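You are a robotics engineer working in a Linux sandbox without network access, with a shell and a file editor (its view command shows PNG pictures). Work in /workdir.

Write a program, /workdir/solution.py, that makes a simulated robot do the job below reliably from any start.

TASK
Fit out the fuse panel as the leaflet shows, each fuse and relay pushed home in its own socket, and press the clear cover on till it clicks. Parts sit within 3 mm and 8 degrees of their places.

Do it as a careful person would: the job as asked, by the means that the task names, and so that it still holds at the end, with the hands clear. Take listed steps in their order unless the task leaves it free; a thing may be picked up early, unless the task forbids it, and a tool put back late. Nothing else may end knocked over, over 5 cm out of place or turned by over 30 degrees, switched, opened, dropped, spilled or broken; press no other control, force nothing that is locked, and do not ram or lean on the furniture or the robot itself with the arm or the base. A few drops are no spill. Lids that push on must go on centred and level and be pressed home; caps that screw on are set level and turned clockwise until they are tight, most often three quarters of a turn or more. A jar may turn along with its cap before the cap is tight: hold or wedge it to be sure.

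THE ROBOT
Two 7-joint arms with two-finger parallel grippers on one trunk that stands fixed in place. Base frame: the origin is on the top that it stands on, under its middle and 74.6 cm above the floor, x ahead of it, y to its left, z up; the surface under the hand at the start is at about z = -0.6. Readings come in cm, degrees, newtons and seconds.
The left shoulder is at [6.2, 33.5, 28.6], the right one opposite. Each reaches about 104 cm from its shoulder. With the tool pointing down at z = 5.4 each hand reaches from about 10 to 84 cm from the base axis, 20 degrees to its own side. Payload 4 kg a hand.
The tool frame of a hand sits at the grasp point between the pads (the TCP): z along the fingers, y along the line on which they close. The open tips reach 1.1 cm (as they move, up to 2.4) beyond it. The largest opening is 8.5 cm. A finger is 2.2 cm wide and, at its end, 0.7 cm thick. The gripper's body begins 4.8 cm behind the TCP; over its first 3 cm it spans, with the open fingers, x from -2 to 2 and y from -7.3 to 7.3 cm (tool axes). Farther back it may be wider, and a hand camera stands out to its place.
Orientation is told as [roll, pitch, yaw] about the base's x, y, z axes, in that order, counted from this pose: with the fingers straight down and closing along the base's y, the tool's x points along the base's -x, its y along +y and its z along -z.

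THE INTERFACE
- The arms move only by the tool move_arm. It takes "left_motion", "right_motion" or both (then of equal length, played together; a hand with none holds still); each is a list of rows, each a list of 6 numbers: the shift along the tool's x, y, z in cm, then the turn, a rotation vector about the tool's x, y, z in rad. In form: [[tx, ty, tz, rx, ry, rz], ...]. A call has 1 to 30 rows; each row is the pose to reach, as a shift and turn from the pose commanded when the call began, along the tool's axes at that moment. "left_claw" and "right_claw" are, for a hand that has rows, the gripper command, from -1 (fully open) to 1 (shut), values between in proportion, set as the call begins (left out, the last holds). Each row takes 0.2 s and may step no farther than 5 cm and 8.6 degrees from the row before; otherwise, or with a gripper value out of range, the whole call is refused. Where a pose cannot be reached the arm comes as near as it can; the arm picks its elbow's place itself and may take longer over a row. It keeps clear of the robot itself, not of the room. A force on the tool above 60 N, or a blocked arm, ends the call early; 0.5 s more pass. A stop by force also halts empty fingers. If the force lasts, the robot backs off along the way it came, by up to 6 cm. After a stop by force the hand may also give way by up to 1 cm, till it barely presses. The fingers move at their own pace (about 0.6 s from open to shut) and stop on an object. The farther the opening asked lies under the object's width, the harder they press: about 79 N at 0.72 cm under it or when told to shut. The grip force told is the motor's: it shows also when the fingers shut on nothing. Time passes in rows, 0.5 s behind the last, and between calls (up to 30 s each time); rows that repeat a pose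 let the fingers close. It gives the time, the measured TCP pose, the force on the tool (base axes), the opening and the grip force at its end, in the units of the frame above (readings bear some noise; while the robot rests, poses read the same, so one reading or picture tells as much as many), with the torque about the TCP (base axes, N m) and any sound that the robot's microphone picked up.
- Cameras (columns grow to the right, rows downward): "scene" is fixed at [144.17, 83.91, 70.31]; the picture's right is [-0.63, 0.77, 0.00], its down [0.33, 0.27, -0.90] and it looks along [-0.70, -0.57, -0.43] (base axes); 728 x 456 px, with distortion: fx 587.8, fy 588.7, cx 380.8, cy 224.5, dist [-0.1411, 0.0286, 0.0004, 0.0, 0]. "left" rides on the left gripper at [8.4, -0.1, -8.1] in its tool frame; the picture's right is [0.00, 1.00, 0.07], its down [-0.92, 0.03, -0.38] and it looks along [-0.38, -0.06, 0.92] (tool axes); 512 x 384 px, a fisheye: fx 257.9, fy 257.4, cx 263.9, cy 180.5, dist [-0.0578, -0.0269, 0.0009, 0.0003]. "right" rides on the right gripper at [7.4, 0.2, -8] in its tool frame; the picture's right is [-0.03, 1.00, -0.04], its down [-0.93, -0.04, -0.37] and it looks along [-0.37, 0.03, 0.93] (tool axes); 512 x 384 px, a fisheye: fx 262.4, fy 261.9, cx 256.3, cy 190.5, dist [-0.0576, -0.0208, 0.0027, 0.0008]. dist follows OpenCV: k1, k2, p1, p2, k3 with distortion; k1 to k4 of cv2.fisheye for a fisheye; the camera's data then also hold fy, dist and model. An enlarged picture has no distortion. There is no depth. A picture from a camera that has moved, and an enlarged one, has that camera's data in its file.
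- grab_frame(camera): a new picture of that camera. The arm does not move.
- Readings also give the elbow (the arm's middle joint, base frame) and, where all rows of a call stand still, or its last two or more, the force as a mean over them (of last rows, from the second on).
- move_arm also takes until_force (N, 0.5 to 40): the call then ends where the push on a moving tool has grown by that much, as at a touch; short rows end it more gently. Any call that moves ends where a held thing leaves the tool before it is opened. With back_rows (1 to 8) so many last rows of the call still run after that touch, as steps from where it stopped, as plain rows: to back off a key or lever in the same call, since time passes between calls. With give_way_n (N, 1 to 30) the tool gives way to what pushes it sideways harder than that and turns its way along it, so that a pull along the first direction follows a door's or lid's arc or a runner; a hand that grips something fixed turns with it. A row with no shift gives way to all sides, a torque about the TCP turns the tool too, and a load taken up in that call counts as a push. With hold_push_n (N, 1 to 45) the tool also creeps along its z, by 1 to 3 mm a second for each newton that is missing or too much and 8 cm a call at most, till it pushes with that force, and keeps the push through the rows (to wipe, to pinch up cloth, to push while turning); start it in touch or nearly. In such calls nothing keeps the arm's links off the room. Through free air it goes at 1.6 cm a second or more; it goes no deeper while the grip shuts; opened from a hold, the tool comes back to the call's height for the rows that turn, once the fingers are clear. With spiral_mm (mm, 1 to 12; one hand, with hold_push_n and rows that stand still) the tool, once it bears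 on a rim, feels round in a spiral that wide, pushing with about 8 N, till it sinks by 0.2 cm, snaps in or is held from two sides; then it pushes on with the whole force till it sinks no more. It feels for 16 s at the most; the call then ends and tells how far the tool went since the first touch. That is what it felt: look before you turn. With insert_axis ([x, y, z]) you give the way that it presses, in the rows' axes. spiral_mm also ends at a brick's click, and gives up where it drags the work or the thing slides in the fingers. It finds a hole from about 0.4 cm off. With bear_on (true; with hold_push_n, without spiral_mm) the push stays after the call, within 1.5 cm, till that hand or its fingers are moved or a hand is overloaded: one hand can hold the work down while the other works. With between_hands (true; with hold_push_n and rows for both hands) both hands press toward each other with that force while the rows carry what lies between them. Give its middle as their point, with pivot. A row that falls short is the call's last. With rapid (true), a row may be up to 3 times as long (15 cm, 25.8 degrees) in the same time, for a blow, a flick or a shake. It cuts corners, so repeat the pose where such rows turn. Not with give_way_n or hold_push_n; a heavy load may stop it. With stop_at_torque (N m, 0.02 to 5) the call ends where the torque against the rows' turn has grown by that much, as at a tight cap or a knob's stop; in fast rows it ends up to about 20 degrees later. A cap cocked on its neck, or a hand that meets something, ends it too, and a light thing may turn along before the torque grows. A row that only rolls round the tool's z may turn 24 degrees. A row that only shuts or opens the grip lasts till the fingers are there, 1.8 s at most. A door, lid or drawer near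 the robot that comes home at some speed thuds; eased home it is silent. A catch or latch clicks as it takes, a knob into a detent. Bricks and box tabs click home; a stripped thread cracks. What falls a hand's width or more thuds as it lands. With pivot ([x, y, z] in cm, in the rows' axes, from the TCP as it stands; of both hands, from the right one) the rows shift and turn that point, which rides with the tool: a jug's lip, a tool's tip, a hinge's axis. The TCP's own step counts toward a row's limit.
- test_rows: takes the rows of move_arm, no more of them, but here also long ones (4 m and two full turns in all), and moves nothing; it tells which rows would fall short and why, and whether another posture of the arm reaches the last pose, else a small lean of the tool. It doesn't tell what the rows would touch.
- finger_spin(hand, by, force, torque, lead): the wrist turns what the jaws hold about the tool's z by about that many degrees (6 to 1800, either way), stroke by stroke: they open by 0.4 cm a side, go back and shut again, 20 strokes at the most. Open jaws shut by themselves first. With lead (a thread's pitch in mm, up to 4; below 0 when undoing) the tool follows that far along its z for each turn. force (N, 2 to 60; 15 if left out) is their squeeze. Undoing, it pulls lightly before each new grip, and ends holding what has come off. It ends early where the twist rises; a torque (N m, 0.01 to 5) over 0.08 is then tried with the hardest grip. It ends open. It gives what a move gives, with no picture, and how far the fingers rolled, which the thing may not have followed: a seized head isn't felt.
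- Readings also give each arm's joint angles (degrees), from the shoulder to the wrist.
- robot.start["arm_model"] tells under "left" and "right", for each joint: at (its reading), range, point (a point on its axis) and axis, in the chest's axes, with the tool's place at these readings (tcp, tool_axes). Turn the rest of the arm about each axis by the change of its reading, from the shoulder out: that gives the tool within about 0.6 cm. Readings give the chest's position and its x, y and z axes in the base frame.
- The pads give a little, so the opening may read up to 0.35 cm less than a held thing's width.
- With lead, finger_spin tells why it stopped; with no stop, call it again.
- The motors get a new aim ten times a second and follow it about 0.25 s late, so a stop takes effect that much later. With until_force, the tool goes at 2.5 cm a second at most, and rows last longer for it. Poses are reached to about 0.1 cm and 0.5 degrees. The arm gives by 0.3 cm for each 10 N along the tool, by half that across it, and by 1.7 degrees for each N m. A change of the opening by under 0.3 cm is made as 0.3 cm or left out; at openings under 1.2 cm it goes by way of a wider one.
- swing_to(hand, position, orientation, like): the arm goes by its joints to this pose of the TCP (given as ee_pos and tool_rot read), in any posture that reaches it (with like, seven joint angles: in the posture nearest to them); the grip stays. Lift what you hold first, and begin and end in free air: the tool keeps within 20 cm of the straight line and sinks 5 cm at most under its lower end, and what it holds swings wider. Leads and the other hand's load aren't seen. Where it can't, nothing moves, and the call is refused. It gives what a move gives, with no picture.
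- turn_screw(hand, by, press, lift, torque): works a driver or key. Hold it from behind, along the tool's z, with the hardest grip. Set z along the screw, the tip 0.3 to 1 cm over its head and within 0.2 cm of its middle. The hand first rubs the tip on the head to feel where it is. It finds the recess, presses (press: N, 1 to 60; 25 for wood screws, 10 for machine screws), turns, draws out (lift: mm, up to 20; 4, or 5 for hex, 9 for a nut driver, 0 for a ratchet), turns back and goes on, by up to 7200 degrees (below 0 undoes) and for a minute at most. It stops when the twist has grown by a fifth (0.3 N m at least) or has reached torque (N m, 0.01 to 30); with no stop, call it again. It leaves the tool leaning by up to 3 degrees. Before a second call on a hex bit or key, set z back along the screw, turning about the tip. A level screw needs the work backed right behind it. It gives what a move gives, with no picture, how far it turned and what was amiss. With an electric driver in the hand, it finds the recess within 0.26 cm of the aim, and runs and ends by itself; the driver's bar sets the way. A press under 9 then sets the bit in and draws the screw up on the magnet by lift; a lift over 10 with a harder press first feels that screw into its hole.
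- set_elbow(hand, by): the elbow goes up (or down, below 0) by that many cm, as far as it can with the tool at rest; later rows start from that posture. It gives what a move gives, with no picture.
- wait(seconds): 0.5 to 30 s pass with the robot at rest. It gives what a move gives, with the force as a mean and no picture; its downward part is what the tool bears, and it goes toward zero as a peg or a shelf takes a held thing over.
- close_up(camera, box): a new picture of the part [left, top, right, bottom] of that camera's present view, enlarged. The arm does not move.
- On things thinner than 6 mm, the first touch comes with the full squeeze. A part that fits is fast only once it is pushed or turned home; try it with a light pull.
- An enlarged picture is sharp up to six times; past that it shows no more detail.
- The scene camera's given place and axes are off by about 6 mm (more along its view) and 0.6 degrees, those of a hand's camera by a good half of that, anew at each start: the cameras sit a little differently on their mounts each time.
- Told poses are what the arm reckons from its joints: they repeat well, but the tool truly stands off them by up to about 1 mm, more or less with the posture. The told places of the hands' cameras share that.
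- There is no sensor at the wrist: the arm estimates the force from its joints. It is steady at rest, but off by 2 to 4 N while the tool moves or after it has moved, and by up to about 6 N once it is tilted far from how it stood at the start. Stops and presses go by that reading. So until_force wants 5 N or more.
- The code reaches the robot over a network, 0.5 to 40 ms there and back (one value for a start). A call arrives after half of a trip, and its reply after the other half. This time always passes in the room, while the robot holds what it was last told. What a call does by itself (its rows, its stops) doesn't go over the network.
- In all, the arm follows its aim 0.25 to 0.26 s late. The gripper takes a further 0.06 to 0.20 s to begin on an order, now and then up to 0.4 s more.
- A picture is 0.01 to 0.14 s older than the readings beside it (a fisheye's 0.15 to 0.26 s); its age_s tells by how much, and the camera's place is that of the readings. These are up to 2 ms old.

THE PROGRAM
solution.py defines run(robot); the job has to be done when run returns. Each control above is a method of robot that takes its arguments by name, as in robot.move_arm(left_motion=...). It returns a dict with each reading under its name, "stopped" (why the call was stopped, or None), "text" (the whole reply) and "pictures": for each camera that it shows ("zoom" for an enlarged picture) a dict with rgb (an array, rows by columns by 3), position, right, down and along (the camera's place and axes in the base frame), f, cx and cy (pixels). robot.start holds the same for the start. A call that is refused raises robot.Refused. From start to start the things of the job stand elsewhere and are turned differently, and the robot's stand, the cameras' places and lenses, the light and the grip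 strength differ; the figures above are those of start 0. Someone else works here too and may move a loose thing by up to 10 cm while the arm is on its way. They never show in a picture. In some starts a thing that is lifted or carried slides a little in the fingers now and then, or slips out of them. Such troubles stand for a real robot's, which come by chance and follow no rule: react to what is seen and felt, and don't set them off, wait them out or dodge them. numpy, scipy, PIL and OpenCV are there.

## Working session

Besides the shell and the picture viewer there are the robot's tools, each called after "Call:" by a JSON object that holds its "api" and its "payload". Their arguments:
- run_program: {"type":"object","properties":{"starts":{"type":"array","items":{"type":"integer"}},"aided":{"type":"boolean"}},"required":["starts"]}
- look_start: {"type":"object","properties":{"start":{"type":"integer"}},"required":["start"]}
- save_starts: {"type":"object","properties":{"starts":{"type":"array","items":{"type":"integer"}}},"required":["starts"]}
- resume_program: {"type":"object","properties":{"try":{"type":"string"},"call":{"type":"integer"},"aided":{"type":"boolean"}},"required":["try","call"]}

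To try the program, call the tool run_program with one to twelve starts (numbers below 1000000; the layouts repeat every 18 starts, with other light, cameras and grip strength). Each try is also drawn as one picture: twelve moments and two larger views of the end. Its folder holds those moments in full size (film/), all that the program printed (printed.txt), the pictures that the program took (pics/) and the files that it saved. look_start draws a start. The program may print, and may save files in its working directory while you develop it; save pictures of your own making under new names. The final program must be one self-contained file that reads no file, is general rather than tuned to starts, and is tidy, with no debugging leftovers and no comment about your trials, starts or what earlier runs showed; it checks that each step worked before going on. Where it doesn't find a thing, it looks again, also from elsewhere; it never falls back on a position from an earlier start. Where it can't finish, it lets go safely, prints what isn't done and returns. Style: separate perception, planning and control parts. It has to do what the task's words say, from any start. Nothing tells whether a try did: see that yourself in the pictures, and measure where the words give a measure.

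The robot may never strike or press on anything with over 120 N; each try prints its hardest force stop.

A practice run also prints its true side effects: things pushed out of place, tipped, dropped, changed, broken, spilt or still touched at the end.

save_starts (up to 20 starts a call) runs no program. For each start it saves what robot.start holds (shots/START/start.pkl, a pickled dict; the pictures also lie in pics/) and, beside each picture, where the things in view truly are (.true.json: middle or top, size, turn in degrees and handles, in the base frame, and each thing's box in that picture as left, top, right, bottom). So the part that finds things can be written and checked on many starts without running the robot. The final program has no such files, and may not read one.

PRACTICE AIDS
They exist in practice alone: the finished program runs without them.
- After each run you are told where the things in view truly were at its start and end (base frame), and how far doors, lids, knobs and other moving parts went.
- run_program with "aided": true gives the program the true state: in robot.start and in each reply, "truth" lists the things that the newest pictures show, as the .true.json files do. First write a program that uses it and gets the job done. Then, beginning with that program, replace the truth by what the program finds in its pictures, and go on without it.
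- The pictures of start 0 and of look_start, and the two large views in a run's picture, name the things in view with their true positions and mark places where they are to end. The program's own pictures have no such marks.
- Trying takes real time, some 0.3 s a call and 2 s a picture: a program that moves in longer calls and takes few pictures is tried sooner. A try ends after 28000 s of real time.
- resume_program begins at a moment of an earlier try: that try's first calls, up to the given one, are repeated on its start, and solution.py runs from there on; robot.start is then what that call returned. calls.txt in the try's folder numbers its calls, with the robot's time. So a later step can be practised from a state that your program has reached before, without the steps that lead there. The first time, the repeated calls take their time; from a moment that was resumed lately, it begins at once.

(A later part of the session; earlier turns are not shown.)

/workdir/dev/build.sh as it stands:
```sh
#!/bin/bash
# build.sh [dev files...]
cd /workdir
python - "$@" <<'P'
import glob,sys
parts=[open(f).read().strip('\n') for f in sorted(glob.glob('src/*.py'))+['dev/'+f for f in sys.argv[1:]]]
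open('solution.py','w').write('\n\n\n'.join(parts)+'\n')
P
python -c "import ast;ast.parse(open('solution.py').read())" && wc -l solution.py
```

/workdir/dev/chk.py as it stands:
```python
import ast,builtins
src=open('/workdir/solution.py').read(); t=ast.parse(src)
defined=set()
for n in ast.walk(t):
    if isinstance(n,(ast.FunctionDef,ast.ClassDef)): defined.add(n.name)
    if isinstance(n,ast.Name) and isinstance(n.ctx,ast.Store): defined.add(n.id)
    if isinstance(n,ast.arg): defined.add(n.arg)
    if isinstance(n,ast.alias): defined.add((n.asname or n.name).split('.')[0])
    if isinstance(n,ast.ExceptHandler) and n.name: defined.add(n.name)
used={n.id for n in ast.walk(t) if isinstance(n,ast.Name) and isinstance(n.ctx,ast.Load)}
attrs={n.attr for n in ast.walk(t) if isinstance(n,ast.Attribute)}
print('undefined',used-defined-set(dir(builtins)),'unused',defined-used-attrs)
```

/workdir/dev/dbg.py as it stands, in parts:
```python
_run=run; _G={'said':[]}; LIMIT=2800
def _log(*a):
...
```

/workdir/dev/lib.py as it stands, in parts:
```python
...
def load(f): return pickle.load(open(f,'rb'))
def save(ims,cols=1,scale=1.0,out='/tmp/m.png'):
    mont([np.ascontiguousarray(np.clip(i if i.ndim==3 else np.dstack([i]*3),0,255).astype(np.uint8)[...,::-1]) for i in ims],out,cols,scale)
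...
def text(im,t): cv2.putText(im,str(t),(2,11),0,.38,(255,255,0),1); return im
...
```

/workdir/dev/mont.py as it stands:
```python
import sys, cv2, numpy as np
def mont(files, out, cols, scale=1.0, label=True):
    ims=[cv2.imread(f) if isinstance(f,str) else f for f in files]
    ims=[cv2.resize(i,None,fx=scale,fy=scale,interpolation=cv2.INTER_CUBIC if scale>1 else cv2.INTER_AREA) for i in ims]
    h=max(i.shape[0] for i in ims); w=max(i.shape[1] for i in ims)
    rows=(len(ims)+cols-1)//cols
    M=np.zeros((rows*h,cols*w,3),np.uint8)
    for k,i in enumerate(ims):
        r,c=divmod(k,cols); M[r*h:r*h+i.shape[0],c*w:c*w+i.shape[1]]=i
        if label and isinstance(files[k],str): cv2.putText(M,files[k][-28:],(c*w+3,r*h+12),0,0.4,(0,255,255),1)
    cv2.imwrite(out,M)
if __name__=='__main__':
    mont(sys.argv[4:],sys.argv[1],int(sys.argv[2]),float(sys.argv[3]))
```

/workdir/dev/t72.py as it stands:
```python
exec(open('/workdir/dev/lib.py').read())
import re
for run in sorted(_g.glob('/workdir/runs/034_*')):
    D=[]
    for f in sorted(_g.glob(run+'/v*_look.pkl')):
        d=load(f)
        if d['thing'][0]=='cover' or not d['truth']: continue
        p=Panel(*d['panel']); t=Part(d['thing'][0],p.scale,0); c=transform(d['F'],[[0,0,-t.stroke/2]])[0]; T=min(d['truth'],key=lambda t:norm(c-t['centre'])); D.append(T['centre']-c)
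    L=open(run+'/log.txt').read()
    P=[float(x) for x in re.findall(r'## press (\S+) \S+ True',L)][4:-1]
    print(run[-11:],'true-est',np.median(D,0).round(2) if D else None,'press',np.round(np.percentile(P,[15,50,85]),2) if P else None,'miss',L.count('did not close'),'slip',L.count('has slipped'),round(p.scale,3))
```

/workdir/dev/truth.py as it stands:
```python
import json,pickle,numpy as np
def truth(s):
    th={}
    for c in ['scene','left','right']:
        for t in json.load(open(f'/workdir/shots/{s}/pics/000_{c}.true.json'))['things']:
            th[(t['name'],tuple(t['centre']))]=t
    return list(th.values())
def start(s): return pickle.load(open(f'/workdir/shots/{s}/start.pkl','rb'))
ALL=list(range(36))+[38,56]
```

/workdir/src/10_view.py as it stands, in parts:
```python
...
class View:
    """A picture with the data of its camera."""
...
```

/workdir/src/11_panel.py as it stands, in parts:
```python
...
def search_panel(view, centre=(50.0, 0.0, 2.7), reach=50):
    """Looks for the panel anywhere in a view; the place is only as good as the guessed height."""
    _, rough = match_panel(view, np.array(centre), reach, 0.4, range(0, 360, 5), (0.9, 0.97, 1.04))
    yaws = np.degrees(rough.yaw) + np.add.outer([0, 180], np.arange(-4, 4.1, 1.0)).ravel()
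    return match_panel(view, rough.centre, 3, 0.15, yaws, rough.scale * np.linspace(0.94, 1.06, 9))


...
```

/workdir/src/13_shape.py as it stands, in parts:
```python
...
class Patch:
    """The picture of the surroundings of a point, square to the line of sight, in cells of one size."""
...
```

Call:
{"api": "run_program", "payload": {"starts": [400,401,402,403,404,405,406,407,408,409,410,411]}}

```text
start 400: the program ran to its end; ended at 1353 s after 898 calls; force stops 1, the hardest at 60 N; side effects: none; picture: runs/035_start400/film.png
truly, at the start (base frame, cm): fifty amp blade fuse middle [67.6, 29.6, 0.2], turned -134.0 degrees; twenty amp blade fuse middle [62.4, 60.3, 0.2], turned 53.0 degrees; thirty amp blade fuse middle [64.5, 16.2, 0.2], turned 70.0 degrees; sixty amp blade fuse middle [83.8, 32.1, 0.2], turned 139.0 degrees; forty amp blade fuse middle [67.5, 65.7, 0.2], turned 0.0 degrees; twenty amp blade fuse middle [74.0, 70.1, 0.2], turned -124.0 degrees; thirty amp blade fuse middle [59.8, 53.0, 0.2], turned 170.0 degrees; forty amp blade fuse middle [66.5, 42.5, 0.2], turned 130.0 degrees; twenty amp blade fuse middle [54.4, 55.0, 0.2], turned 75.0 degrees; fifty amp blade fuse middle [67.4, 22.1, 0.2], turned -40.0 degrees; thirty amp blade fuse middle [58.2, 21.2, 0.2], turned 4.0 degrees; sixty amp blade fuse middle [87.3, 46.1, 0.2], turned -8.0 degrees; pump relay middle [18.3, 27.2, 0.9], turned 168.0 degrees; fan relay middle [39.0, 36.2, 0.9], turned -136.0 degrees; horn relay middle [51.4, 47.7, 0.9], turned -24.0 degrees; fan relay middle [44.7, 45.1, 0.9], turned -64.0 degrees
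truly, at the end (base frame, cm): fifty amp blade fuse middle [56.1, 34.7, 3.6], turned 44.0 degrees; twenty amp blade fuse middle [54.0, 32.6, 3.6], turned -136.0 degrees; thirty amp blade fuse middle [57.0, 29.5, 3.6], turned -136.0 degrees; sixty amp blade fuse middle [60.4, 38.8, 3.6], turned -136.0 degrees; forty amp blade fuse middle [51.9, 30.5, 3.6], turned -136.0 degrees; twenty amp blade fuse middle [63.4, 35.7, 3.6], turned -136.0 degrees; thirty amp blade fuse middle [49.7, 28.4, 3.6], turned 44.0 degrees; forty amp blade fuse middle [61.3, 33.6, 3.6], turned -136.0 degrees; twenty amp blade fuse middle [54.8, 27.4, 3.6], turned -136.0 degrees; fifty amp blade fuse middle [52.7, 25.4, 3.6], turned -136.0 degrees; thirty amp blade fuse middle [58.3, 36.7, 3.6], turned -136.0 degrees; sixty amp blade fuse middle [59.1, 31.6, 3.6], turned -136.0 degrees; pump relay middle [46.9, 32.3, 3.9], turned 44.0 degrees; fan relay middle [50.1, 35.4, 3.9], turned 44.0 degrees; horn relay middle [53.4, 38.6, 3.8], turned -136.0 degrees; fan relay middle [56.7, 41.8, 3.9], turned -136.0 degrees
All relays and fuses are home, and the cover is on.

start 401: the program ran to its end; ended at 1572 s after 940 calls; force stops 0; side effects: none; picture: runs/035_start401/film.png
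truly, at the start (base frame, cm): fifty amp blade fuse middle [26.7, -30.3, -0.2], turned 108.0 degrees; twenty amp blade fuse middle [16.6, -7.0, -0.2], turned -107.0 degrees; thirty amp blade fuse middle [22.3, -2.4, -0.2], turned -71.0 degrees; sixty amp blade fuse middle [42.3, -5.6, -0.2], turned -159.0 degrees; forty amp blade fuse middle [6.1, -18.3, -0.2], turned -75.0 degrees; twenty amp blade fuse middle [16.2, 10.0, -0.2], turned 23.0 degrees; thirty amp blade fuse middle [42.7, 6.5, -0.2], turned -169.0 degrees; forty amp blade fuse middle [38.9, 0.8, -0.2], turned -106.0 degrees; twenty amp blade fuse middle [9.5, -12.7, -0.2], turned -66.0 degrees; fifty amp blade fuse middle [11.9, 2.8, -0.2], turned -80.0 degrees; thirty amp blade fuse middle [30.5, 23.1, 0.3], turned 86.0 degrees; sixty amp blade fuse middle [32.5, -1.6, 0.4], turned -105.0 degrees; pump relay middle [43.4, 16.8, 0.5], turned 176.0 degrees; fan relay middle [24.3, 53.9, 0.5], turned -132.0 degrees; horn relay middle [13.7, 18.3, 0.5], turned 48.0 degrees; fan relay middle [61.6, 39.4, 0.5], turned -86.0 degrees
truly, at the end (base frame, cm): fifty amp blade fuse middle [28.0, 9.6, 3.0], turned -94.0 degrees; twenty amp blade fuse middle [23.5, 4.1, 3.0], turned -94.0 degrees; thirty amp blade fuse middle [28.5, 18.1, 3.0], turned -94.0 degrees; sixty amp blade fuse middle [23.9, 9.8, 3.0], turned -94.0 degrees; forty amp blade fuse middle [23.7, 7.0, 3.0], turned -94.0 degrees; twenty amp blade fuse middle [28.1, 12.4, 3.0], turned -94.0 degrees; thirty amp blade fuse middle [27.8, 6.7, 3.0], turned -94.0 degrees; forty amp blade fuse middle [28.3, 15.3, 3.0], turned -94.0 degrees; twenty amp blade fuse middle [24.2, 15.5, 3.0], turned -94.0 degrees; fifty amp blade fuse middle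 [24.4, 18.4, 3.0], turned -94.0 degrees; thirty amp blade fuse middle [24.1, 12.7, 3.0], turned -94.0 degrees; sixty amp blade fuse middle [27.6, 3.9, 3.0], turned -94.0 degrees; pump relay middle [33.1, 17.3, 3.2], turned -94.0 degrees; fan relay middle [32.2, 4.1, 3.2], turned -94.0 degrees; horn relay middle [32.4, 8.5, 3.2], turned -94.0 degrees; fan relay middle [32.8, 12.9, 3.2], turned -94.0 degrees
pump: the fingers did not close on it
All relays and fuses are home, and the cover is on.

start 402: the program ran to its end; ended at 1756 s after 1069 calls; force stops 1, the hardest at 60 N; side effects: none; picture: runs/035_start402/film.png
truly, at the start (base frame, cm): fifty amp blade fuse middle [69.8, 23.1, -0.1], turned 72.0 degrees; twenty amp blade fuse middle [69.7, 59.1, -0.1], turned -116.0 degrees; thirty amp blade fuse middle [56.7, 54.8, -0.1], turned 80.0 degrees; sixty amp blade fuse middle [64.8, 56.4, -0.1], turned -54.0 degrees; forty amp blade fuse middle [72.1, 70.1, -0.1], turned -25.0 degrees; twenty amp blade fuse middle [45.4, 32.8, 0.1], turned -130.0 degrees; thirty amp blade fuse middle [82.4, 62.0, -0.1], turned 9.0 degrees; forty amp blade fuse middle [91.8, 60.2, -0.1], turned -117.0 degrees; twenty amp blade fuse middle [63.4, 21.3, -0.1], turned -81.0 degrees; fifty amp blade fuse middle [76.6, 32.2, -0.1], turned 153.0 degrees; thirty amp blade fuse middle [67.0, 49.1, -0.1], turned -64.0 degrees; sixty amp blade fuse middle [68.6, 46.6, -0.1], turned -154.0 degrees; pump relay middle [51.0, 49.3, 0.6], turned -179.0 degrees; fan relay middle [16.5, 32.5, 0.6], turned -67.0 degrees; horn relay middle [17.8, 24.1, 0.6], turned -113.0 degrees; fan relay middle [20.8, 36.5, 0.6], turned -167.0 degrees
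truly, at the end (base frame, cm): fifty amp blade fuse middle [56.7, 27.4, 3.1], turned -141.0 degrees; twenty amp blade fuse middle [67.5, 36.3, 3.1], turned -141.0 degrees; thirty amp blade fuse middle [61.0, 31.0, 3.1], turned -141.0 degrees; sixty amp blade fuse middle [65.0, 39.4, 3.1], turned -141.0 degrees; forty amp blade fuse middle [65.3, 34.5, 3.1], turned -141.0 degrees; twenty amp blade fuse middle [58.4, 34.1, 3.1], turned -141.0 degrees; thirty amp blade fuse middle [62.8, 37.6, 3.1], turned -141.0 degrees; forty amp blade fuse middle [56.3, 32.3, 3.1], turned -141.0 degrees; twenty amp blade fuse middle [58.8, 29.2, 3.0], turned -141.0 degrees; fifty amp blade fuse middle [60.6, 35.9, 3.0], turned -141.0 degrees; thirty amp blade fuse middle [54.1, 30.5, 3.1], turned -141.0 degrees; sixty amp blade fuse middle [63.2, 32.8, 3.0], turned -141.0 degrees; pump relay middle [51.7, 34.3, 3.4], turned 39.0 degrees; fan relay middle [55.0, 37.1, 3.3], turned 39.0 degrees; horn relay middle [58.3, 39.8, 3.3], turned -141.0 degrees; fan relay middle [61.7, 42.5, 3.4], turned 39.0 degrees
30 A: the fingers did not close on it
40 A: the fingers did not close on it
40 A: it lies a little differently
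60 A: it does not look as expected
All relays and fuses are home, and the cover is on.

start 403: the program ran to its end; ended at 1518 s after 991 calls; force stops 0; side effects: none; picture: runs/035_start403/film.png
truly, at the start (base frame, cm): fifty amp blade fuse middle [39.3, 10.8, -0.5], turned -27.0 degrees; twenty amp blade fuse middle [64.0, 13.0, -0.5], turned -10.0 degrees; thirty amp blade fuse middle [21.3, 14.9, -0.5], turned -145.0 degrees; sixty amp blade fuse middle [20.5, -14.1, -0.5], turned -141.0 degrees; forty amp blade fuse middle [36.2, -13.5, -0.5], turned 23.0 degrees; twenty amp blade fuse middle [51.8, 12.6, -0.5], turned 131.0 degrees; thirty amp blade fuse middle [27.7, -9.5, -0.5], turned 62.0 degrees; forty amp blade fuse middle [39.6, -6.1, -0.3], turned -167.0 degrees; twenty amp blade fuse middle [28.3, 16.7, -0.5], turned -8.0 degrees; fifty amp blade fuse middle [17.5, 8.0, -0.5], turned 149.0 degrees; thirty amp blade fuse middle [11.5, -7.1, -0.5], turned -179.0 degrees; sixty amp blade fuse middle [43.3, -15.4, -0.5], turned 115.0 degrees; pump relay middle [75.5, -20.4, 0.2], turned 4.0 degrees; fan relay middle [63.6, -16.6, 0.2], turned 120.0 degrees; horn relay middle [50.3, -15.4, 0.2], turned 86.0 degrees; fan relay middle [69.1, -6.5, 0.2], turned -162.0 degrees
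truly, at the end (base frame, cm): fifty amp blade fuse middle [59.7, 3.0, 2.7], turned 176.0 degrees; twenty amp blade fuse middle [56.9, 3.2, 2.6], turned 176.0 degrees; thirty amp blade fuse middle [48.2, -0.1, 2.6], turned 176.0 degrees; sixty amp blade fuse middle [45.4, 0.1, 2.6], turned 176.0 degrees; forty amp blade fuse middle [48.5, 3.9, 2.6], turned -4.0 degrees; twenty amp blade fuse middle [53.8, -0.6, 2.6], turned 176.0 degrees; thirty amp blade fuse middle [59.4, -1.0, 2.6], turned 176.0 degrees; forty amp blade fuse middle [56.6, -0.8, 2.6], turned 176.0 degrees; twenty amp blade fuse middle [45.7, 4.1, 2.6], turned 176.0 degrees; fifty amp blade fuse middle [51.0, -0.3, 2.6], turned 176.0 degrees; thirty amp blade fuse middle [54.1, 3.4, 2.6], turned 176.0 degrees; sixty amp blade fuse middle [51.3, 3.7, 2.6], turned 176.0 degrees; pump relay middle [58.5, -5.5, 2.9], turned -4.0 degrees; fan relay middle [45.6, -4.4, 2.9], turned 176.0 degrees; horn relay middle [49.9, -4.8, 3.0], turned 176.0 degrees; fan relay middle [54.2, -5.1, 2.9], turned 176.0 degrees
20 A: the fingers did not close on it
40 A: it has slipped out of the fingers
All relays and fuses are home, and the cover is on.

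start 404: the program ran to its end; ended at 3110 s after 2862 calls; force stops 2, the hardest at 60 N; side effects: none; picture: runs/035_start404/film.png
truly, at the start (base frame, cm): fifty amp blade fuse middle [46.5, 22.1, 0.0], turned 108.0 degrees; twenty amp blade fuse middle [16.5, -13.1, 0.0], turned 3.0 degrees; thirty amp blade fuse middle [43.9, 15.4, 0.0], turned 26.0 degrees; sixty amp blade fuse middle [9.8, -2.0, 0.0], turned -43.0 degrees; forty amp blade fuse middle [20.8, 16.9, 0.0], turned 62.0 degrees; twenty amp blade fuse middle [27.8, -7.6, 0.0], turned 4.0 degrees; thirty amp blade fuse middle [35.5, 0.0, 0.4], turned -175.0 degrees; forty amp blade fuse middle [50.9, 14.4, 0.0], turned 29.0 degrees; twenty amp blade fuse middle [56.1, 20.8, 0.0], turned 67.0 degrees; fifty amp blade fuse middle [31.4, -13.6, 0.0], turned -67.0 degrees; thirty amp blade fuse middle [10.3, 5.6, 0.0], turned -104.0 degrees; sixty amp blade fuse middle [33.1, 20.4, 0.0], turned 130.0 degrees; pump relay middle [39.7, -9.1, 0.7], turned 41.0 degrees; fan relay middle [59.4, -6.6, 0.7], turned 22.0 degrees; horn relay middle [72.2, -14.3, 0.7], turned -144.0 degrees; fan relay middle [62.6, 7.8, 0.7], turned -110.0 degrees
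truly, at the end (base frame, cm): fifty amp blade fuse middle [46.0, 4.8, 3.1], turned 5.0 degrees; twenty amp blade fuse middle [51.2, 9.2, 3.1], turned -175.0 degrees; thirty amp blade fuse middle [54.3, 5.5, 3.1], turned -175.0 degrees; sixty amp blade fuse middle [40.5, 4.4, 3.1], turned 5.0 degrees; forty amp blade fuse middle [42.9, 8.5, 3.1], turned 5.0 degrees; twenty amp blade fuse middle [48.8, 5.0, 3.1], turned 5.0 degrees; thirty amp blade fuse middle [43.2, 4.6, 3.1], turned 5.0 degrees; forty amp blade fuse middle [51.6, 5.3, 3.1], turned -175.0 degrees; twenty amp blade fuse middle [40.2, 8.3, 3.1], turned 5.0 degrees; fifty amp blade fuse middle [54.0, 9.5, 3.1], turned -175.0 degrees; thirty amp blade fuse middle [48.5, 9.0, 3.1], turned -175.0 degrees; sixty amp blade fuse middle [45.7, 8.8, 3.2], turned 5.0 degrees; pump relay middle [54.1, 1.0, 3.3], turned -175.0 degrees; fan relay middle [49.9, 0.7, 3.4], turned -175.0 degrees; horn relay middle [45.6, 0.3, 3.4], turned -175.0 degrees; fan relay middle [41.4, 0.0, 3.3], turned 5.0 degrees
fan: it does not look as expected
20 A: it did not find its socket
20 A: it does not stand in its socket
30 A: the fingers did not close on it
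30 A: it lies a little differently
60 A: it does not stand in its socket
All relays and fuses are home, and the cover is on.

start 405: the program ran to its end; ended at 1436 s after 980 calls; force stops 0; side effects: none; picture: runs/035_start405/film.png
truly, at the start (base frame, cm): fifty amp blade fuse middle [10.4, -14.4, -0.2], turned 139.0 degrees; twenty amp blade fuse middle [35.5, 13.1, 0.8], turned -7.0 degrees; thirty amp blade fuse middle [13.2, -20.4, -0.2], turned -2.0 degrees; sixty amp blade fuse middle [38.2, -7.8, -0.2], turned 9.0 degrees; forty amp blade fuse middle [30.0, -22.2, -0.2], turned 55.0 degrees; twenty amp blade fuse middle [10.6, 0.6, -0.2], turned 143.0 degrees; thirty amp blade fuse middle [40.9, 27.3, -0.2], turned -100.0 degrees; forty amp blade fuse middle [42.8, 12.8, -0.2], turned 97.0 degrees; twenty amp blade fuse middle [15.9, 27.2, -0.2], turned -118.0 degrees; fifty amp blade fuse middle [33.6, 4.2, 0.0], turned -49.0 degrees; thirty amp blade fuse middle [19.8, 4.8, -0.2], turned -92.0 degrees; sixty amp blade fuse middle [11.4, 11.5, -0.2], turned -42.0 degrees; pump relay middle [41.1, 3.3, 0.5], turned -47.0 degrees; fan relay middle [57.3, 43.0, 0.5], turned 95.0 degrees; horn relay middle [31.1, 30.3, 0.9], turned 86.0 degrees; fan relay middle [48.8, 44.4, 0.5], turned 104.0 degrees
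truly, at the end (base frame, cm): fifty amp blade fuse middle [26.8, 16.2, 3.1], turned -97.0 degrees; twenty amp blade fuse middle [27.1, 19.1, 3.1], turned -97.0 degrees; thirty amp blade fuse middle [27.8, 24.8, 3.1], turned -97.0 degrees; sixty amp blade fuse middle [22.7, 16.7, 3.1], turned -97.0 degrees; forty amp blade fuse middle [27.5, 21.9, 3.0], turned -97.0 degrees; twenty amp blade fuse middle [23.3, 22.4, 3.1], turned -97.0 degrees; thirty amp blade fuse middle [26.4, 13.3, 3.0], turned -97.0 degrees; forty amp blade fuse middle [22.3, 13.8, 3.0], turned -97.0 degrees; twenty amp blade fuse middle [22.0, 11.0, 3.1], turned -97.0 degrees; fifty amp blade fuse middle [23.7, 25.3, 3.0], turned -97.0 degrees; thirty amp blade fuse middle [23.0, 19.6, 3.0], turned -97.0 degrees; sixty amp blade fuse middle [26.1, 10.5, 3.0], turned -97.0 degrees; pump relay middle [32.3, 23.7, 3.3], turned -97.0 degrees; fan relay middle [31.8, 19.3, 3.4], turned -97.0 degrees; horn relay middle [31.3, 14.9, 3.3], turned -97.0 degrees; fan relay middle [30.8, 10.5, 3.3], turned -97.0 degrees
All relays and fuses are home, and the cover is on.

start 406: the program ran to its end; ended at 1587 s after 995 calls; force stops 0; side effects: none; picture: runs/035_start406/film.png
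truly, at the start (base frame, cm): fifty amp blade fuse middle [62.6, 64.2, -0.5], turned -85.0 degrees; twenty amp blade fuse middle [81.1, 53.0, -0.5], turned -8.0 degrees; thirty amp blade fuse middle [58.8, 16.7, -0.5], turned 157.0 degrees; sixty amp blade fuse middle [55.7, 47.4, -0.5], turned -93.0 degrees; forty amp blade fuse middle [79.9, 62.1, -0.5], turned 36.0 degrees; twenty amp blade fuse middle [67.9, 40.7, -0.5], turned 46.0 degrees; thirty amp blade fuse middle [91.9, 27.1, -0.5], turned -170.0 degrees; forty amp blade fuse middle [88.5, 33.1, -0.5], turned -74.0 degrees; twenty amp blade fuse middle [83.4, 27.1, -0.5], turned -175.0 degrees; fifty amp blade fuse middle [59.4, 52.2, -0.5], turned -22.0 degrees; thirty amp blade fuse middle [70.1, 21.1, -0.5], turned 123.0 degrees; sixty amp blade fuse middle [37.0, 36.5, -0.5], turned -75.0 degrees; pump relay middle [14.7, 23.2, 0.2], turned 9.0 degrees; fan relay middle [42.8, 39.9, 0.2], turned 148.0 degrees; horn relay middle [64.6, 13.6, 0.2], turned 47.0 degrees; fan relay middle [50.8, 21.2, 1.0], turned -142.0 degrees
truly, at the end (base frame, cm): fifty amp blade fuse middle [58.0, 33.0, 2.8], turned -138.0 degrees; twenty amp blade fuse middle [65.1, 33.8, 2.8], turned 42.0 degrees; thirty amp blade fuse middle [51.5, 27.2, 2.8], turned 42.0 degrees; sixty amp blade fuse middle [60.8, 29.9, 2.8], turned -138.0 degrees; forty amp blade fuse middle [53.7, 29.1, 2.8], turned -138.0 degrees; twenty amp blade fuse middle [56.5, 26.0, 2.8], turned -138.0 degrees; thirty amp blade fuse middle [58.6, 28.0, 2.8], turned -138.0 degrees; forty amp blade fuse middle [62.9, 31.9, 2.8], turned -138.0 degrees; twenty amp blade fuse middle [55.8, 31.1, 2.8], turned 42.0 degrees; fifty amp blade fuse middle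 [54.3, 24.1, 2.8], turned -138.0 degrees; thirty amp blade fuse middle [60.1, 35.0, 2.8], turned -138.0 degrees; sixty amp blade fuse middle [62.3, 36.9, 2.8], turned -138.0 degrees; pump relay middle [48.8, 31.0, 3.0], turned 42.0 degrees; fan relay middle [58.7, 40.0, 3.0], turned -138.0 degrees; horn relay middle [55.4, 37.0, 3.0], turned -138.0 degrees; fan relay middle [52.1, 34.0, 3.0], turned 42.0 degrees
50 A: it does not stand in its socket
All relays and fuses are home, and the cover is on.

start 407: the simulator could not run this start; take another

start 408: the program ran to its end; ended at 1444 s after 980 calls; force stops 0; side effects: none; picture: runs/035_start408/film.png
truly, at the start (base frame, cm): fifty amp blade fuse middle [50.8, -21.8, -0.6], turned -142.0 degrees; twenty amp blade fuse middle [17.8, 7.8, -0.6], turned 15.0 degrees; thirty amp blade fuse middle [40.9, -12.5, -0.6], turned 40.0 degrees; sixty amp blade fuse middle [25.9, -24.8, -0.6], turned 177.0 degrees; forty amp blade fuse middle [9.2, -10.9, -0.6], turned -130.0 degrees; twenty amp blade fuse middle [44.6, 21.8, -0.6], turned -80.0 degrees; thirty amp blade fuse middle [45.6, 4.2, -0.6], turned 166.0 degrees; forty amp blade fuse middle [15.8, -10.6, -0.6], turned 82.0 degrees; twenty amp blade fuse middle [41.6, -1.4, -0.6], turned -110.0 degrees; fifty amp blade fuse middle [40.0, -23.8, -0.6], turned 7.0 degrees; thirty amp blade fuse middle [34.1, -2.4, -0.6], turned -106.0 degrees; sixty amp blade fuse middle [34.3, -22.8, -0.6], turned -87.0 degrees; pump relay middle [55.5, 46.5, 0.1], turned -161.0 degrees; fan relay middle [43.6, 51.8, 0.1], turned 11.0 degrees; horn relay middle [18.0, 19.8, 0.1], turned 13.0 degrees; fan relay middle [23.2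, 50.1, 0.1], turned 91.0 degrees
truly, at the end (base frame, cm): fifty amp blade fuse middle [27.1, 20.2, 2.6], turned -93.0 degrees; twenty amp blade fuse middle [26.3, 6.2, 2.6], turned -93.0 degrees; thirty amp blade fuse middle [26.8, 14.6, 2.6], turned -93.0 degrees; sixty amp blade fuse middle [26.6, 11.8, 2.6], turned -93.0 degrees; forty amp blade fuse middle [26.4, 9.0, 2.7], turned -93.0 degrees; twenty amp blade fuse middle [30.8, 14.4, 2.7], turned -93.0 degrees; thirty amp blade fuse middle [30.5, 8.8, 2.6], turned -93.0 degrees; forty amp blade fuse middle [30.9, 17.2, 2.6], turned -93.0 degrees; twenty amp blade fuse middle [26.9, 17.4, 2.6], turned -93.0 degrees; fifty amp blade fuse middle [30.6, 11.6, 2.6], turned -93.0 degrees; thirty amp blade fuse middle [31.1, 20.0, 2.6], turned -93.0 degrees; sixty amp blade fuse middle [30.3, 6.0, 2.7], turned -93.0 degrees; pump relay middle [35.5, 19.2, 2.8], turned -93.0 degrees; fan relay middle [34.8, 6.3, 2.8], turned -93.0 degrees; horn relay middle [35.0, 10.6, 2.9], turned -93.0 degrees; fan relay middle [35.3, 14.9, 2.9], turned -93.0 degrees
30 A: the fingers did not close on it
All relays and fuses are home, and the cover is on.

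start 409: the program ran to its end; ended at 1373 s after 933 calls; force stops 0; side effects: none; picture: runs/035_start409/film.png
truly, at the start (base frame, cm): fifty amp blade fuse middle [59.8, 45.2, -0.4], turned -115.0 degrees; twenty amp blade fuse middle [71.0, 36.8, -0.4], turned -84.0 degrees; thirty amp blade fuse middle [70.4, 68.6, -0.4], turned 119.0 degrees; sixty amp blade fuse middle [78.4, 47.2, -0.4], turned 102.0 degrees; forty amp blade fuse middle [57.9, 61.4, -0.4], turned 91.0 degrees; twenty amp blade fuse middle [60.7, 24.5, -0.4], turned 36.0 degrees; thirty amp blade fuse middle [38.0, 40.6, -0.4], turned -93.0 degrees; forty amp blade fuse middle [60.9, 66.9, -0.4], turned 104.0 degrees; twenty amp blade fuse middle [81.0, 42.6, -0.4], turned 45.0 degrees; fifty amp blade fuse middle [54.2, 53.6, -0.4], turned -100.0 degrees; thirty amp blade fuse middle [74.0, 43.6, -0.4], turned 128.0 degrees; sixty amp blade fuse middle [46.0, 50.4, -0.4], turned -13.0 degrees; pump relay middle [32.5, 35.3, 0.3], turned 46.0 degrees; fan relay middle [37.7, 26.3, 0.3], turned 117.0 degrees; horn relay middle [23.8, 10.0, 0.3], turned 36.0 degrees; fan relay middle [14.6, 13.8, 0.3], turned -119.0 degrees
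truly, at the end (base frame, cm): fifty amp blade fuse middle [51.7, 36.2, 2.8], turned 47.0 degrees; twenty amp blade fuse middle [49.7, 34.1, 2.8], turned 47.0 degrees; thirty amp blade fuse middle [45.9, 29.9, 2.8], turned -133.0 degrees; sixty amp blade fuse middle [54.7, 33.4, 2.8], turned 47.0 degrees; forty amp blade fuse middle [56.6, 35.5, 2.8], turned -133.0 degrees; twenty amp blade fuse middle [58.5, 37.6, 2.8], turned -133.0 degrees; thirty amp blade fuse middle [52.7, 31.4, 2.8], turned 47.0 degrees; forty amp blade fuse middle [47.8, 32.0, 2.8], turned 47.0 degrees; twenty amp blade fuse middle [50.8, 29.3, 2.8], turned -133.0 degrees; fifty amp blade fuse middle [48.9, 27.2, 2.8], turned -133.0 degrees; thirty amp blade fuse middle [53.6, 38.3, 2.8], turned 47.0 degrees; sixty amp blade fuse middle [55.5, 40.4, 2.8], turned -133.0 degrees; pump relay middle [42.9, 33.5, 3.1], turned 47.0 degrees; fan relay middle [51.8, 43.0, 3.0], turned 47.0 degrees; horn relay middle [48.9, 39.9, 3.1], turned 47.0 degrees; fan relay middle [45.9, 36.7, 3.0], turned 47.0 degrees
fan: the fingers did not close on it
All relays and fuses are home, and the cover is on.

start 410: the program ran to its end; ended at 1432 s after 920 calls; force stops 0; side effects: none; picture: runs/035_start410/film.png
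truly, at the start (base frame, cm): fifty amp blade fuse middle [14.5, -2.6, 0.3], turned 152.0 degrees; twenty amp blade fuse middle [51.3, 13.7, 0.3], turned 9.0 degrees; thirty amp blade fuse middle [18.6, 15.1, 0.3], turned -41.0 degrees; sixty amp blade fuse middle [39.1, 1.0, 0.3], turned -93.0 degrees; forty amp blade fuse middle [29.2, -15.4, 0.3], turned -11.0 degrees; twenty amp blade fuse middle [40.7, -4.5, 0.9], turned 175.0 degrees; thirty amp blade fuse middle [41.9, 16.8, 0.3], turned 79.0 degrees; forty amp blade fuse middle [28.9, -10.3, 0.3], turned -108.0 degrees; twenty amp blade fuse middle [38.1, 5.7, 0.3], turned -3.0 degrees; fifty amp blade fuse middle [14.2, 6.5, 0.3], turned 117.0 degrees; thirty amp blade fuse middle [39.6, 10.9, 0.3], turned 73.0 degrees; sixty amp blade fuse middle [20.3, 0.4, 0.3], turned 162.0 degrees; pump relay middle [38.3, -12.0, 1.0], turned -10.0 degrees; fan relay middle [70.5, -8.2, 1.0], turned 163.0 degrees; horn relay middle [86.9, -29.0, 1.0], turned -95.0 degrees; fan relay middle [80.0, -23.5, 1.0], turned -164.0 degrees
truly, at the end (base frame, cm): fifty amp blade fuse middle [59.9, 2.8, 3.4], turned 175.0 degrees; twenty amp blade fuse middle [57.2, 3.0, 3.4], turned 175.0 degrees; thirty amp blade fuse middle [48.5, -0.3, 3.4], turned 175.0 degrees; sixty amp blade fuse middle [51.6, 3.5, 3.4], turned 175.0 degrees; forty amp blade fuse middle [56.8, -1.0, 3.4], turned 175.0 degrees; twenty amp blade fuse middle [46.0, 3.9, 3.4], turned 175.0 degrees; thirty amp blade fuse middle [59.6, -1.2, 3.4], turned 175.0 degrees; forty amp blade fuse middle [48.8, 3.7, 3.4], turned 175.0 degrees; twenty amp blade fuse middle [54.1, -0.8, 3.4], turned 175.0 degrees; fifty amp blade fuse middle [51.3, -0.5,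 3.4], turned 175.0 degrees; thirty amp blade fuse middle [54.4, 3.2, 3.4], turned 175.0 degrees; sixty amp blade fuse middle [45.7, -0.1, 3.4], turned 175.0 degrees; pump relay middle [58.7, -5.6, 3.6], turned 175.0 degrees; fan relay middle [54.4, -5.3, 3.6], turned 175.0 degrees; horn relay middle [50.2, -4.9, 3.6], turned 175.0 degrees; fan relay middle [45.9, -4.6, 3.6], turned 175.0 degrees
cover: it does not look as expected
All relays and fuses are home, and the cover is on.

start 411: the program ran to its end; ended at 1769 s after 1309 calls; force stops 0; side effects: none; picture: runs/035_start411/film.png
truly, at the start (base frame, cm): fifty amp blade fuse middle [24.7, -17.4, -0.5], turned -161.0 degrees; twenty amp blade fuse middle [16.2, -16.5, -0.5], turned 121.0 degrees; thirty amp blade fuse middle [39.1, -16.0, -0.5], turned -3.0 degrees; sixty amp blade fuse middle [32.1, -14.0, -0.5], turned -80.0 degrees; forty amp blade fuse middle [47.5, 14.6, -0.5], turned 156.0 degrees; twenty amp blade fuse middle [54.9, 10.5, -0.5], turned 44.0 degrees; thirty amp blade fuse middle [38.8, -0.9, 0.3], turned -3.0 degrees; forty amp blade fuse middle [25.7, -10.8, -0.5], turned 100.0 degrees; twenty amp blade fuse middle [33.1, 5.4, 1.3], turned 175.0 degrees; fifty amp blade fuse middle [24.4, 13.5, -0.5], turned -170.0 degrees; thirty amp blade fuse middle [14.6, 2.7, -0.5], turned -131.0 degrees; sixty amp blade fuse middle [47.9, 21.4, -0.5], turned -139.0 degrees; pump relay middle [49.0, -16.6, 0.3], turned 104.0 degrees; fan relay middle [78.4, -31.2, 0.3], turned -92.0 degrees; horn relay middle [63.2, 12.9, 0.3], turned 112.0 degrees; fan relay middle [67.8, -7.3, 0.3], turned 145.0 degrees
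truly, at the end (base frame, cm): fifty amp blade fuse middle [49.4, -1.4, 2.9], turned 177.0 degrees; twenty amp blade fuse middle [55.5, 2.5, 2.9], turned 177.0 degrees; thirty amp blade fuse middle [58.3, -1.8, 2.9], turned 177.0 degrees; sixty amp blade fuse middle [43.6, -1.0, 2.9], turned 177.0 degrees; forty amp blade fuse middle [46.7, 3.0, 2.9], turned 177.0 degrees; twenty amp blade fuse middle [43.8, 3.2, 2.9], turned 177.0 degrees; thirty amp blade fuse middle [46.5, -1.2, 2.9], turned -3.0 degrees; forty amp blade fuse middle [55.3, -1.7, 2.9], turned 177.0 degrees; twenty amp blade fuse middle [52.4, -1.5, 2.9], turned 177.0 degrees; fifty amp blade fuse middle [58.5, 2.4, 2.9], turned 177.0 degrees; thirty amp blade fuse middle [52.6, 2.7, 2.9], turned 177.0 degrees; sixty amp blade fuse middle [49.7, 2.9, 2.9], turned 177.0 degrees; pump relay middle [57.4, -6.5, 3.1], turned 177.0 degrees; fan relay middle [52.9, -6.2, 3.1], turned 177.0 degrees; horn relay middle [48.4, -6.0, 3.1], turned 177.0 degrees; fan relay middle [43.9, -5.8, 3.1], turned 177.0 degrees
40 A: it did not find its socket
All relays and fuses are home, and the cover is on.
```

```bash
cd /workdir && ls runs/035_start407 runs/035_start407/pics 2>&1 | head; cat > dev/t78.py <<'E'
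exec(open('/workdir/dev/lib.py').read())
ims=[]
for run in sorted(_g.glob('/workdir/runs/'+sys.argv[1])):
    fs=sorted(_g.glob(run+'/film/*.png'))
    if not fs: continue
    d=json.load(open(run+'/pics/000_scene.json')); d['rgb']=cv2.imread(run+'/pics/000_scene.png')[...,::-1]; v=View(d); V=[v]
    for c in ('left','right'):
        e=json.load(open(f'{run}/pics/000_{c}.json')); e['rgb']=cv2.imread(f'{run}/pics/000_{c}.png')[...,::-1]; V.append(View(e))
    p=max((search_panel(x) for x in V),key=lambda f:f[0])[1]
    v.rgb=np.ascontiguousarray(cv2.resize(cv2.imread(fs[-1]),tuple(int(x) for x in v.size))[...,::-1])
    ims.append(text(Patch(v,p.centre+Z,150,16/150).rgb[45:-45].copy(),run[-8:]))
save(ims,4)
E
python dev/t78.py '035_*'
```

```text
ls: cannot access 'runs/035_start407': No such file or directory
ls: cannot access 'runs/035_start407/pics': No such file or directory
```

View /tmp/m.png

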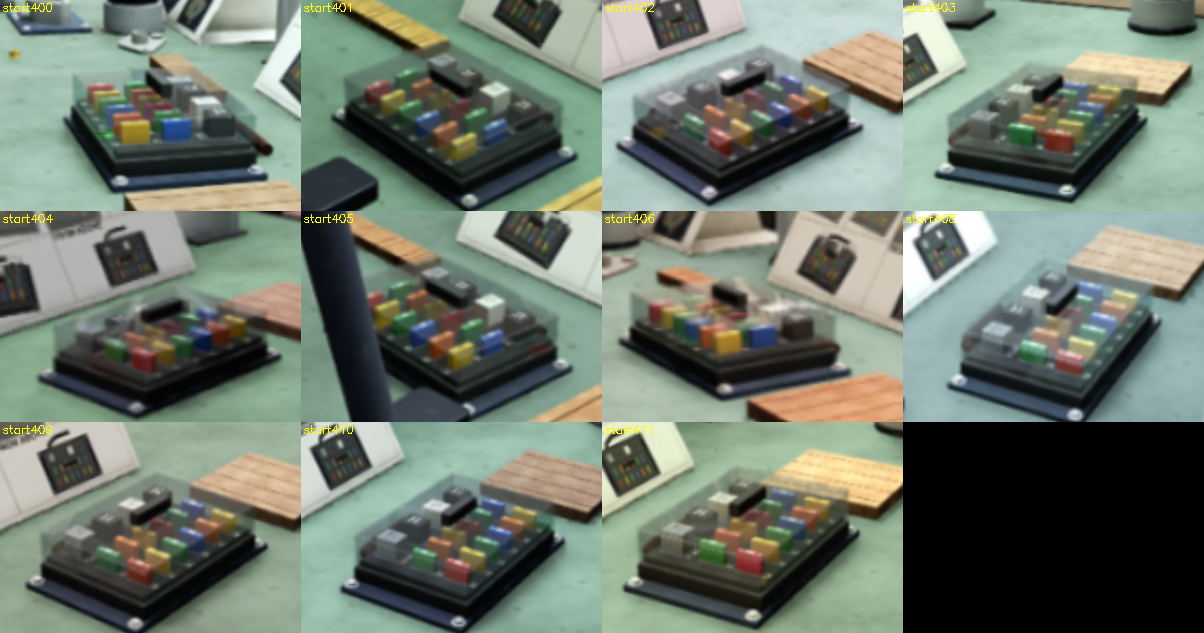

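```bash
cd /workdir && sed -i 's/LIMIT=2800/LIMIT=2000/' dev/dbg.py && dev/build.sh rec.py dbg.py && python dev/chk.py
```

```text
2439 solution.py
undefined set() unused {'_', 'zlib', '__getattr__'}
```

Call:
{"api": "run_program", "payload": {"starts": [404,406,407], "aided": true}}

```text
start 404: the program ran to its end; ended at 2000 s after 2031 calls; force stops 1, the hardest at 60 N; side effects: panel fuse is still touched; picture: runs/036_start404/film.png
truly, at the start (base frame, cm): fifty amp blade fuse middle [46.5, 22.1, 0.0], turned 108.0 degrees; twenty amp blade fuse middle [16.5, -13.1, 0.0], turned 3.0 degrees; thirty amp blade fuse middle [43.9, 15.4, 0.0], turned 26.0 degrees; sixty amp blade fuse middle [9.8, -2.0, 0.0], turned -43.0 degrees; forty amp blade fuse middle [20.8, 16.9, 0.0], turned 62.0 degrees; twenty amp blade fuse middle [27.8, -7.6, 0.0], turned 4.0 degrees; thirty amp blade fuse middle [35.5, 0.0, 0.4], turned -175.0 degrees; forty amp blade fuse middle [50.9, 14.4, 0.0], turned 29.0 degrees; twenty amp blade fuse middle [56.1, 20.8, 0.0], turned 67.0 degrees; fifty amp blade fuse middle [31.4, -13.6, 0.0], turned -67.0 degrees; thirty amp blade fuse middle [10.3, 5.6, 0.0], turned -104.0 degrees; sixty amp blade fuse middle [33.1, 20.4, 0.0], turned 130.0 degrees; pump relay middle [39.7, -9.1, 0.7], turned 41.0 degrees; fan relay middle [59.4, -6.6, 0.7], turned 22.0 degrees; horn relay middle [72.2, -14.3, 0.7], turned -144.0 degrees; fan relay middle [62.6, 7.8, 0.7], turned -110.0 degrees
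truly, at the end (base frame, cm): fifty amp blade fuse middle [46.5, 22.1, 0.0], turned 108.0 degrees; twenty amp blade fuse middle [51.2, 9.2, 3.1], turned -175.0 degrees; thirty amp blade fuse middle [43.2, 4.3, 4.9], turned -176.0 degrees; sixty amp blade fuse middle [9.8, -2.0, 0.0], turned -43.0 degrees; forty amp blade fuse middle [20.8, 16.9, 0.0], turned 62.0 degrees; twenty amp blade fuse middle [40.2, 8.3, 3.1], turned 5.0 degrees; thirty amp blade fuse middle [54.3, 5.5, 3.1], turned -175.0 degrees; forty amp blade fuse middle [50.9, 14.4, 0.0], turned 29.0 degrees; twenty amp blade fuse middle [48.8, 5.0, 3.1], turned -175.0 degrees; fifty amp blade fuse middle [31.4, -13.6, 0.0], turned -67.0 degrees; thirty amp blade fuse middle [48.5, 9.0, 3.1], turned -175.0 degrees; sixty amp blade fuse middle [33.1, 20.4, 0.0], turned 130.0 degrees; pump relay middle [54.1, 1.0, 3.4], turned -175.0 degrees; fan relay middle [49.9, 0.7, 3.3], turned -175.0 degrees; horn relay middle [45.6, 0.3, 3.4], turned -176.0 degrees; fan relay middle [41.4, 0.0, 3.4], turned 5.0 degrees
sim 2000 cpu 121 refused 4 20 A: did not find its socket x1; 30 A: did not find its socket x1; TIMEOUT x1

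start 406: the program ran to its end; ended at 2003 s after 1248 calls; force stops 0; side effects: none; picture: runs/036_start406/film.png
truly, at the start (base frame, cm): fifty amp blade fuse middle [62.6, 64.2, -0.5], turned -85.0 degrees; twenty amp blade fuse middle [81.1, 53.0, -0.5], turned -8.0 degrees; thirty amp blade fuse middle [58.8, 16.7, -0.5], turned 157.0 degrees; sixty amp blade fuse middle [55.7, 47.4, -0.5], turned -93.0 degrees; forty amp blade fuse middle [79.9, 62.1, -0.5], turned 36.0 degrees; twenty amp blade fuse middle [67.9, 40.7, -0.5], turned 46.0 degrees; thirty amp blade fuse middle [91.9, 27.1, -0.5], turned -170.0 degrees; forty amp blade fuse middle [88.5, 33.1, -0.5], turned -74.0 degrees; twenty amp blade fuse middle [83.4, 27.1, -0.5], turned -175.0 degrees; fifty amp blade fuse middle [59.4, 52.2, -0.5], turned -22.0 degrees; thirty amp blade fuse middle [70.1, 21.1, -0.5], turned 123.0 degrees; sixty amp blade fuse middle [37.0, 36.5, -0.5], turned -75.0 degrees; pump relay middle [14.7, 23.2, 0.2], turned 9.0 degrees; fan relay middle [42.8, 39.9, 0.2], turned 148.0 degrees; horn relay middle [64.6, 13.6, 0.2], turned 47.0 degrees; fan relay middle [50.8, 21.2, 1.0], turned -142.0 degrees
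truly, at the end (base frame, cm): fifty amp blade fuse middle [58.0, 33.0, 2.8], turned -138.0 degrees; twenty amp blade fuse middle [65.1, 33.8, 2.8], turned 42.0 degrees; thirty amp blade fuse middle [51.5, 27.2, 2.8], turned 42.0 degrees; sixty amp blade fuse middle [60.8, 29.9, 2.8], turned -138.0 degrees; forty amp blade fuse middle [53.7, 29.1, 2.8], turned -138.0 degrees; twenty amp blade fuse middle [56.5, 26.0, 2.8], turned -138.0 degrees; thirty amp blade fuse middle [58.6, 28.0, 2.8], turned -138.0 degrees; forty amp blade fuse middle [62.9, 31.9, 2.8], turned -138.0 degrees; twenty amp blade fuse middle [55.8, 31.1, 2.8], turned 42.0 degrees; fifty amp blade fuse middle [54.3, 24.1, 2.8], turned -138.0 degrees; thirty amp blade fuse middle [60.1, 34.9, 2.8], turned -138.0 degrees; sixty amp blade fuse middle [61.5, 36.2, 3.5], turned -138.0 degrees; pump relay middle [48.8, 31.0, 3.0], turned -138.0 degrees; fan relay middle [52.1, 34.0, 3.0], turned 42.0 degrees; horn relay middle [55.4, 37.0, 3.0], turned -138.0 degrees; fan relay middle [58.7, 40.0, 3.0], turned -138.0 degrees
sim 2003 cpu 274 refused 2 pump: has slipped out of fingers x1; fan: fingers did not close on it x1; 60 A: does not stand in its socket x1; 60 A: is nowhere to be seen x6; TIMEOUT x1

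start 407: the simulator could not run this start; take another
```

```bash
cd /workdir && cp dev/final_v2.py solution.py; sed -i "s/034_/036_/" dev/t72.py; python dev/t72.py; grep "## calib" runs/036_start404/log.txt; grep "##" runs/036_start404/log.txt | awk '/pushin.*False/{n++; if(n==1) first=$0; next} /pushin.*True/{print n+0, "fails |", substr(first,10,95), "|", substr($0,10,100); n=0; first=""}' | sed -E 's/ +/ /g; s/vs [a-z]+//g'; echo; grep -n "##" runs/036_start406/log.txt | grep -B9 -A9 "does not stand" | cut -c1-140
```

```text
36_start404 true-est [-0.03 -0.09  0.07] press [-0.01  0.    0.02] miss 0 slip 0 0.92
36_start406 true-est [0.02 0.08 0.02] press [-0.02 -0.01 -0.  ] miss 1 slip 1 0.968
## calibrated [47.42  4.59  2.81] 0.93 []
## calibrated [47.39  4.51  2.6 ] 0.92 []
## calibrated [47.37  4.51  2.65] 0.92 [2.66]
4 fails | pump False [ 0.04 0.03 -0.25] 10  d[0.02 0.11 0.25] tilt 0/0 | pump True [-0.17 -0.12 -0.66] 10  d[0.08 0.19 0.35] tilt 0/1
4 fails | fan False [ 0.03 -0.04 -0.21] 10  d[-0.03 0.12 0.19] tilt 0/1 | fan True [-0.09 -0.1 -0.63] 10  d[-0.01 0.13 0.22] tilt 0/1
2 fails | fan False [-0.07 0.04 -0.19] 10  d[0.13 0.09 0.28] tilt 0/1 | fan True [ 0.05 -0.02 -0.61] 10  d[0.12 0.15 0.2 ] tilt 0/0
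2 fails | horn False [ 0.01 -0.05 -0.2 ] 10  d[0.19 0.04 0.24] tilt 0/0 | horn True [-0.13 -0.16 -0.6 ] 10  d[0.27 0.07 0.19] tilt 0/0
42 fails | 20 A False [ 0.01 -0.01 -0.18] 10  d[0.06 0.27 0.25] tilt 0/0 | 20 A True [-0.12 -0.15 -0.57] 14  d[0.2 0.18 0.24] tilt 0/0
0 fails | | 20 A True [-0.01 0.07 -0.59] 10  d[-0.03 0.07 0.06] tilt 0/0
4 fails | 20 A False [-0. -0.02 -0.18] 10  d[-0.01 0.11 0.21] tilt 0/0 | 20 A True [-0.12 -0.1 -0.67] 10  d[0.03 0.17 0.24] tilt 0/0
15 fails | 30 A False [ 0.01 -0.03 -0.22] 10  d[0.09 0.11 0.3 ] tilt 0/0 | 30 A True [-0.03 -0.16 -0.76] 14  d[0.06 0.17 0.33] tilt 0/0
4 fails | 30 A False [ 0.06 0.03 -0.15] 10  d[0.06 0.14 0.21] tilt 0/0 | 30 A True [-0.17 -0.08 -0.7 ] 10  d[0.07 0.1 0.27] tilt 0/1

943:## hand 60 A q0.87 dtip[-0.01  0.01 -0.  ] rot[-0.  0.  0.] vs sixty d[0.06 0.01 0.12] tilt 90/90
950:## plan 60 A [59.3 16.3 -0.5] left insert y tilt 50 skew 0 cost 25
954:## look 60 A q0.75 dtip[ 0.    0.01 -0.01] rot[-0.1 -0.   0. ] vs sixty d[ 0.02  0.02 -0.  ] tilt 90/90
959:## hand 60 A q0.95 dtip[ 0.02  0.03 -0.09] rot[-0.  -0.1  0. ] vs sixty d[-0.02  0.03  0.01] tilt 90/90
963:## hand 60 A q0.94 dtip[-0.02 -0.01  0.02] rot[-0.   0.1 -0. ] vs sixty d[-0.16 -0.02 -0.02] tilt 0/4
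975:## press -0.07 14.2 False
976:## pushin 60 A True [ 0.03 -0.01 -0.65] 10 vs sixty d[-0.12 -0.04  0.65] tilt 0/5
979:## inserted 11 60 A
990:## press -0.59 2.6 False
992:## PRINT 60 A: it does not stand in its socket
995:## found []
996:## found [([61.2, 35.8, 3.9], 0.71), ([61.4, 30.5, 4.5], 0.45)]
999:## found []
1000:## found [([61.2, 35.8, 3.9], 0.71), ([60.5, 29.6, 4.9], 0.48)]
1010:## found []
1011:## found [([60.8, 29.8, 3.5], 0.42), ([61.1, 35.8, 3.9], 0.73)]
1012:## PRINT 60 A: it is nowhere to be seen
1022:## found []
1023:## found [([61.2, 35.9, 4.0], 0.7)]
```

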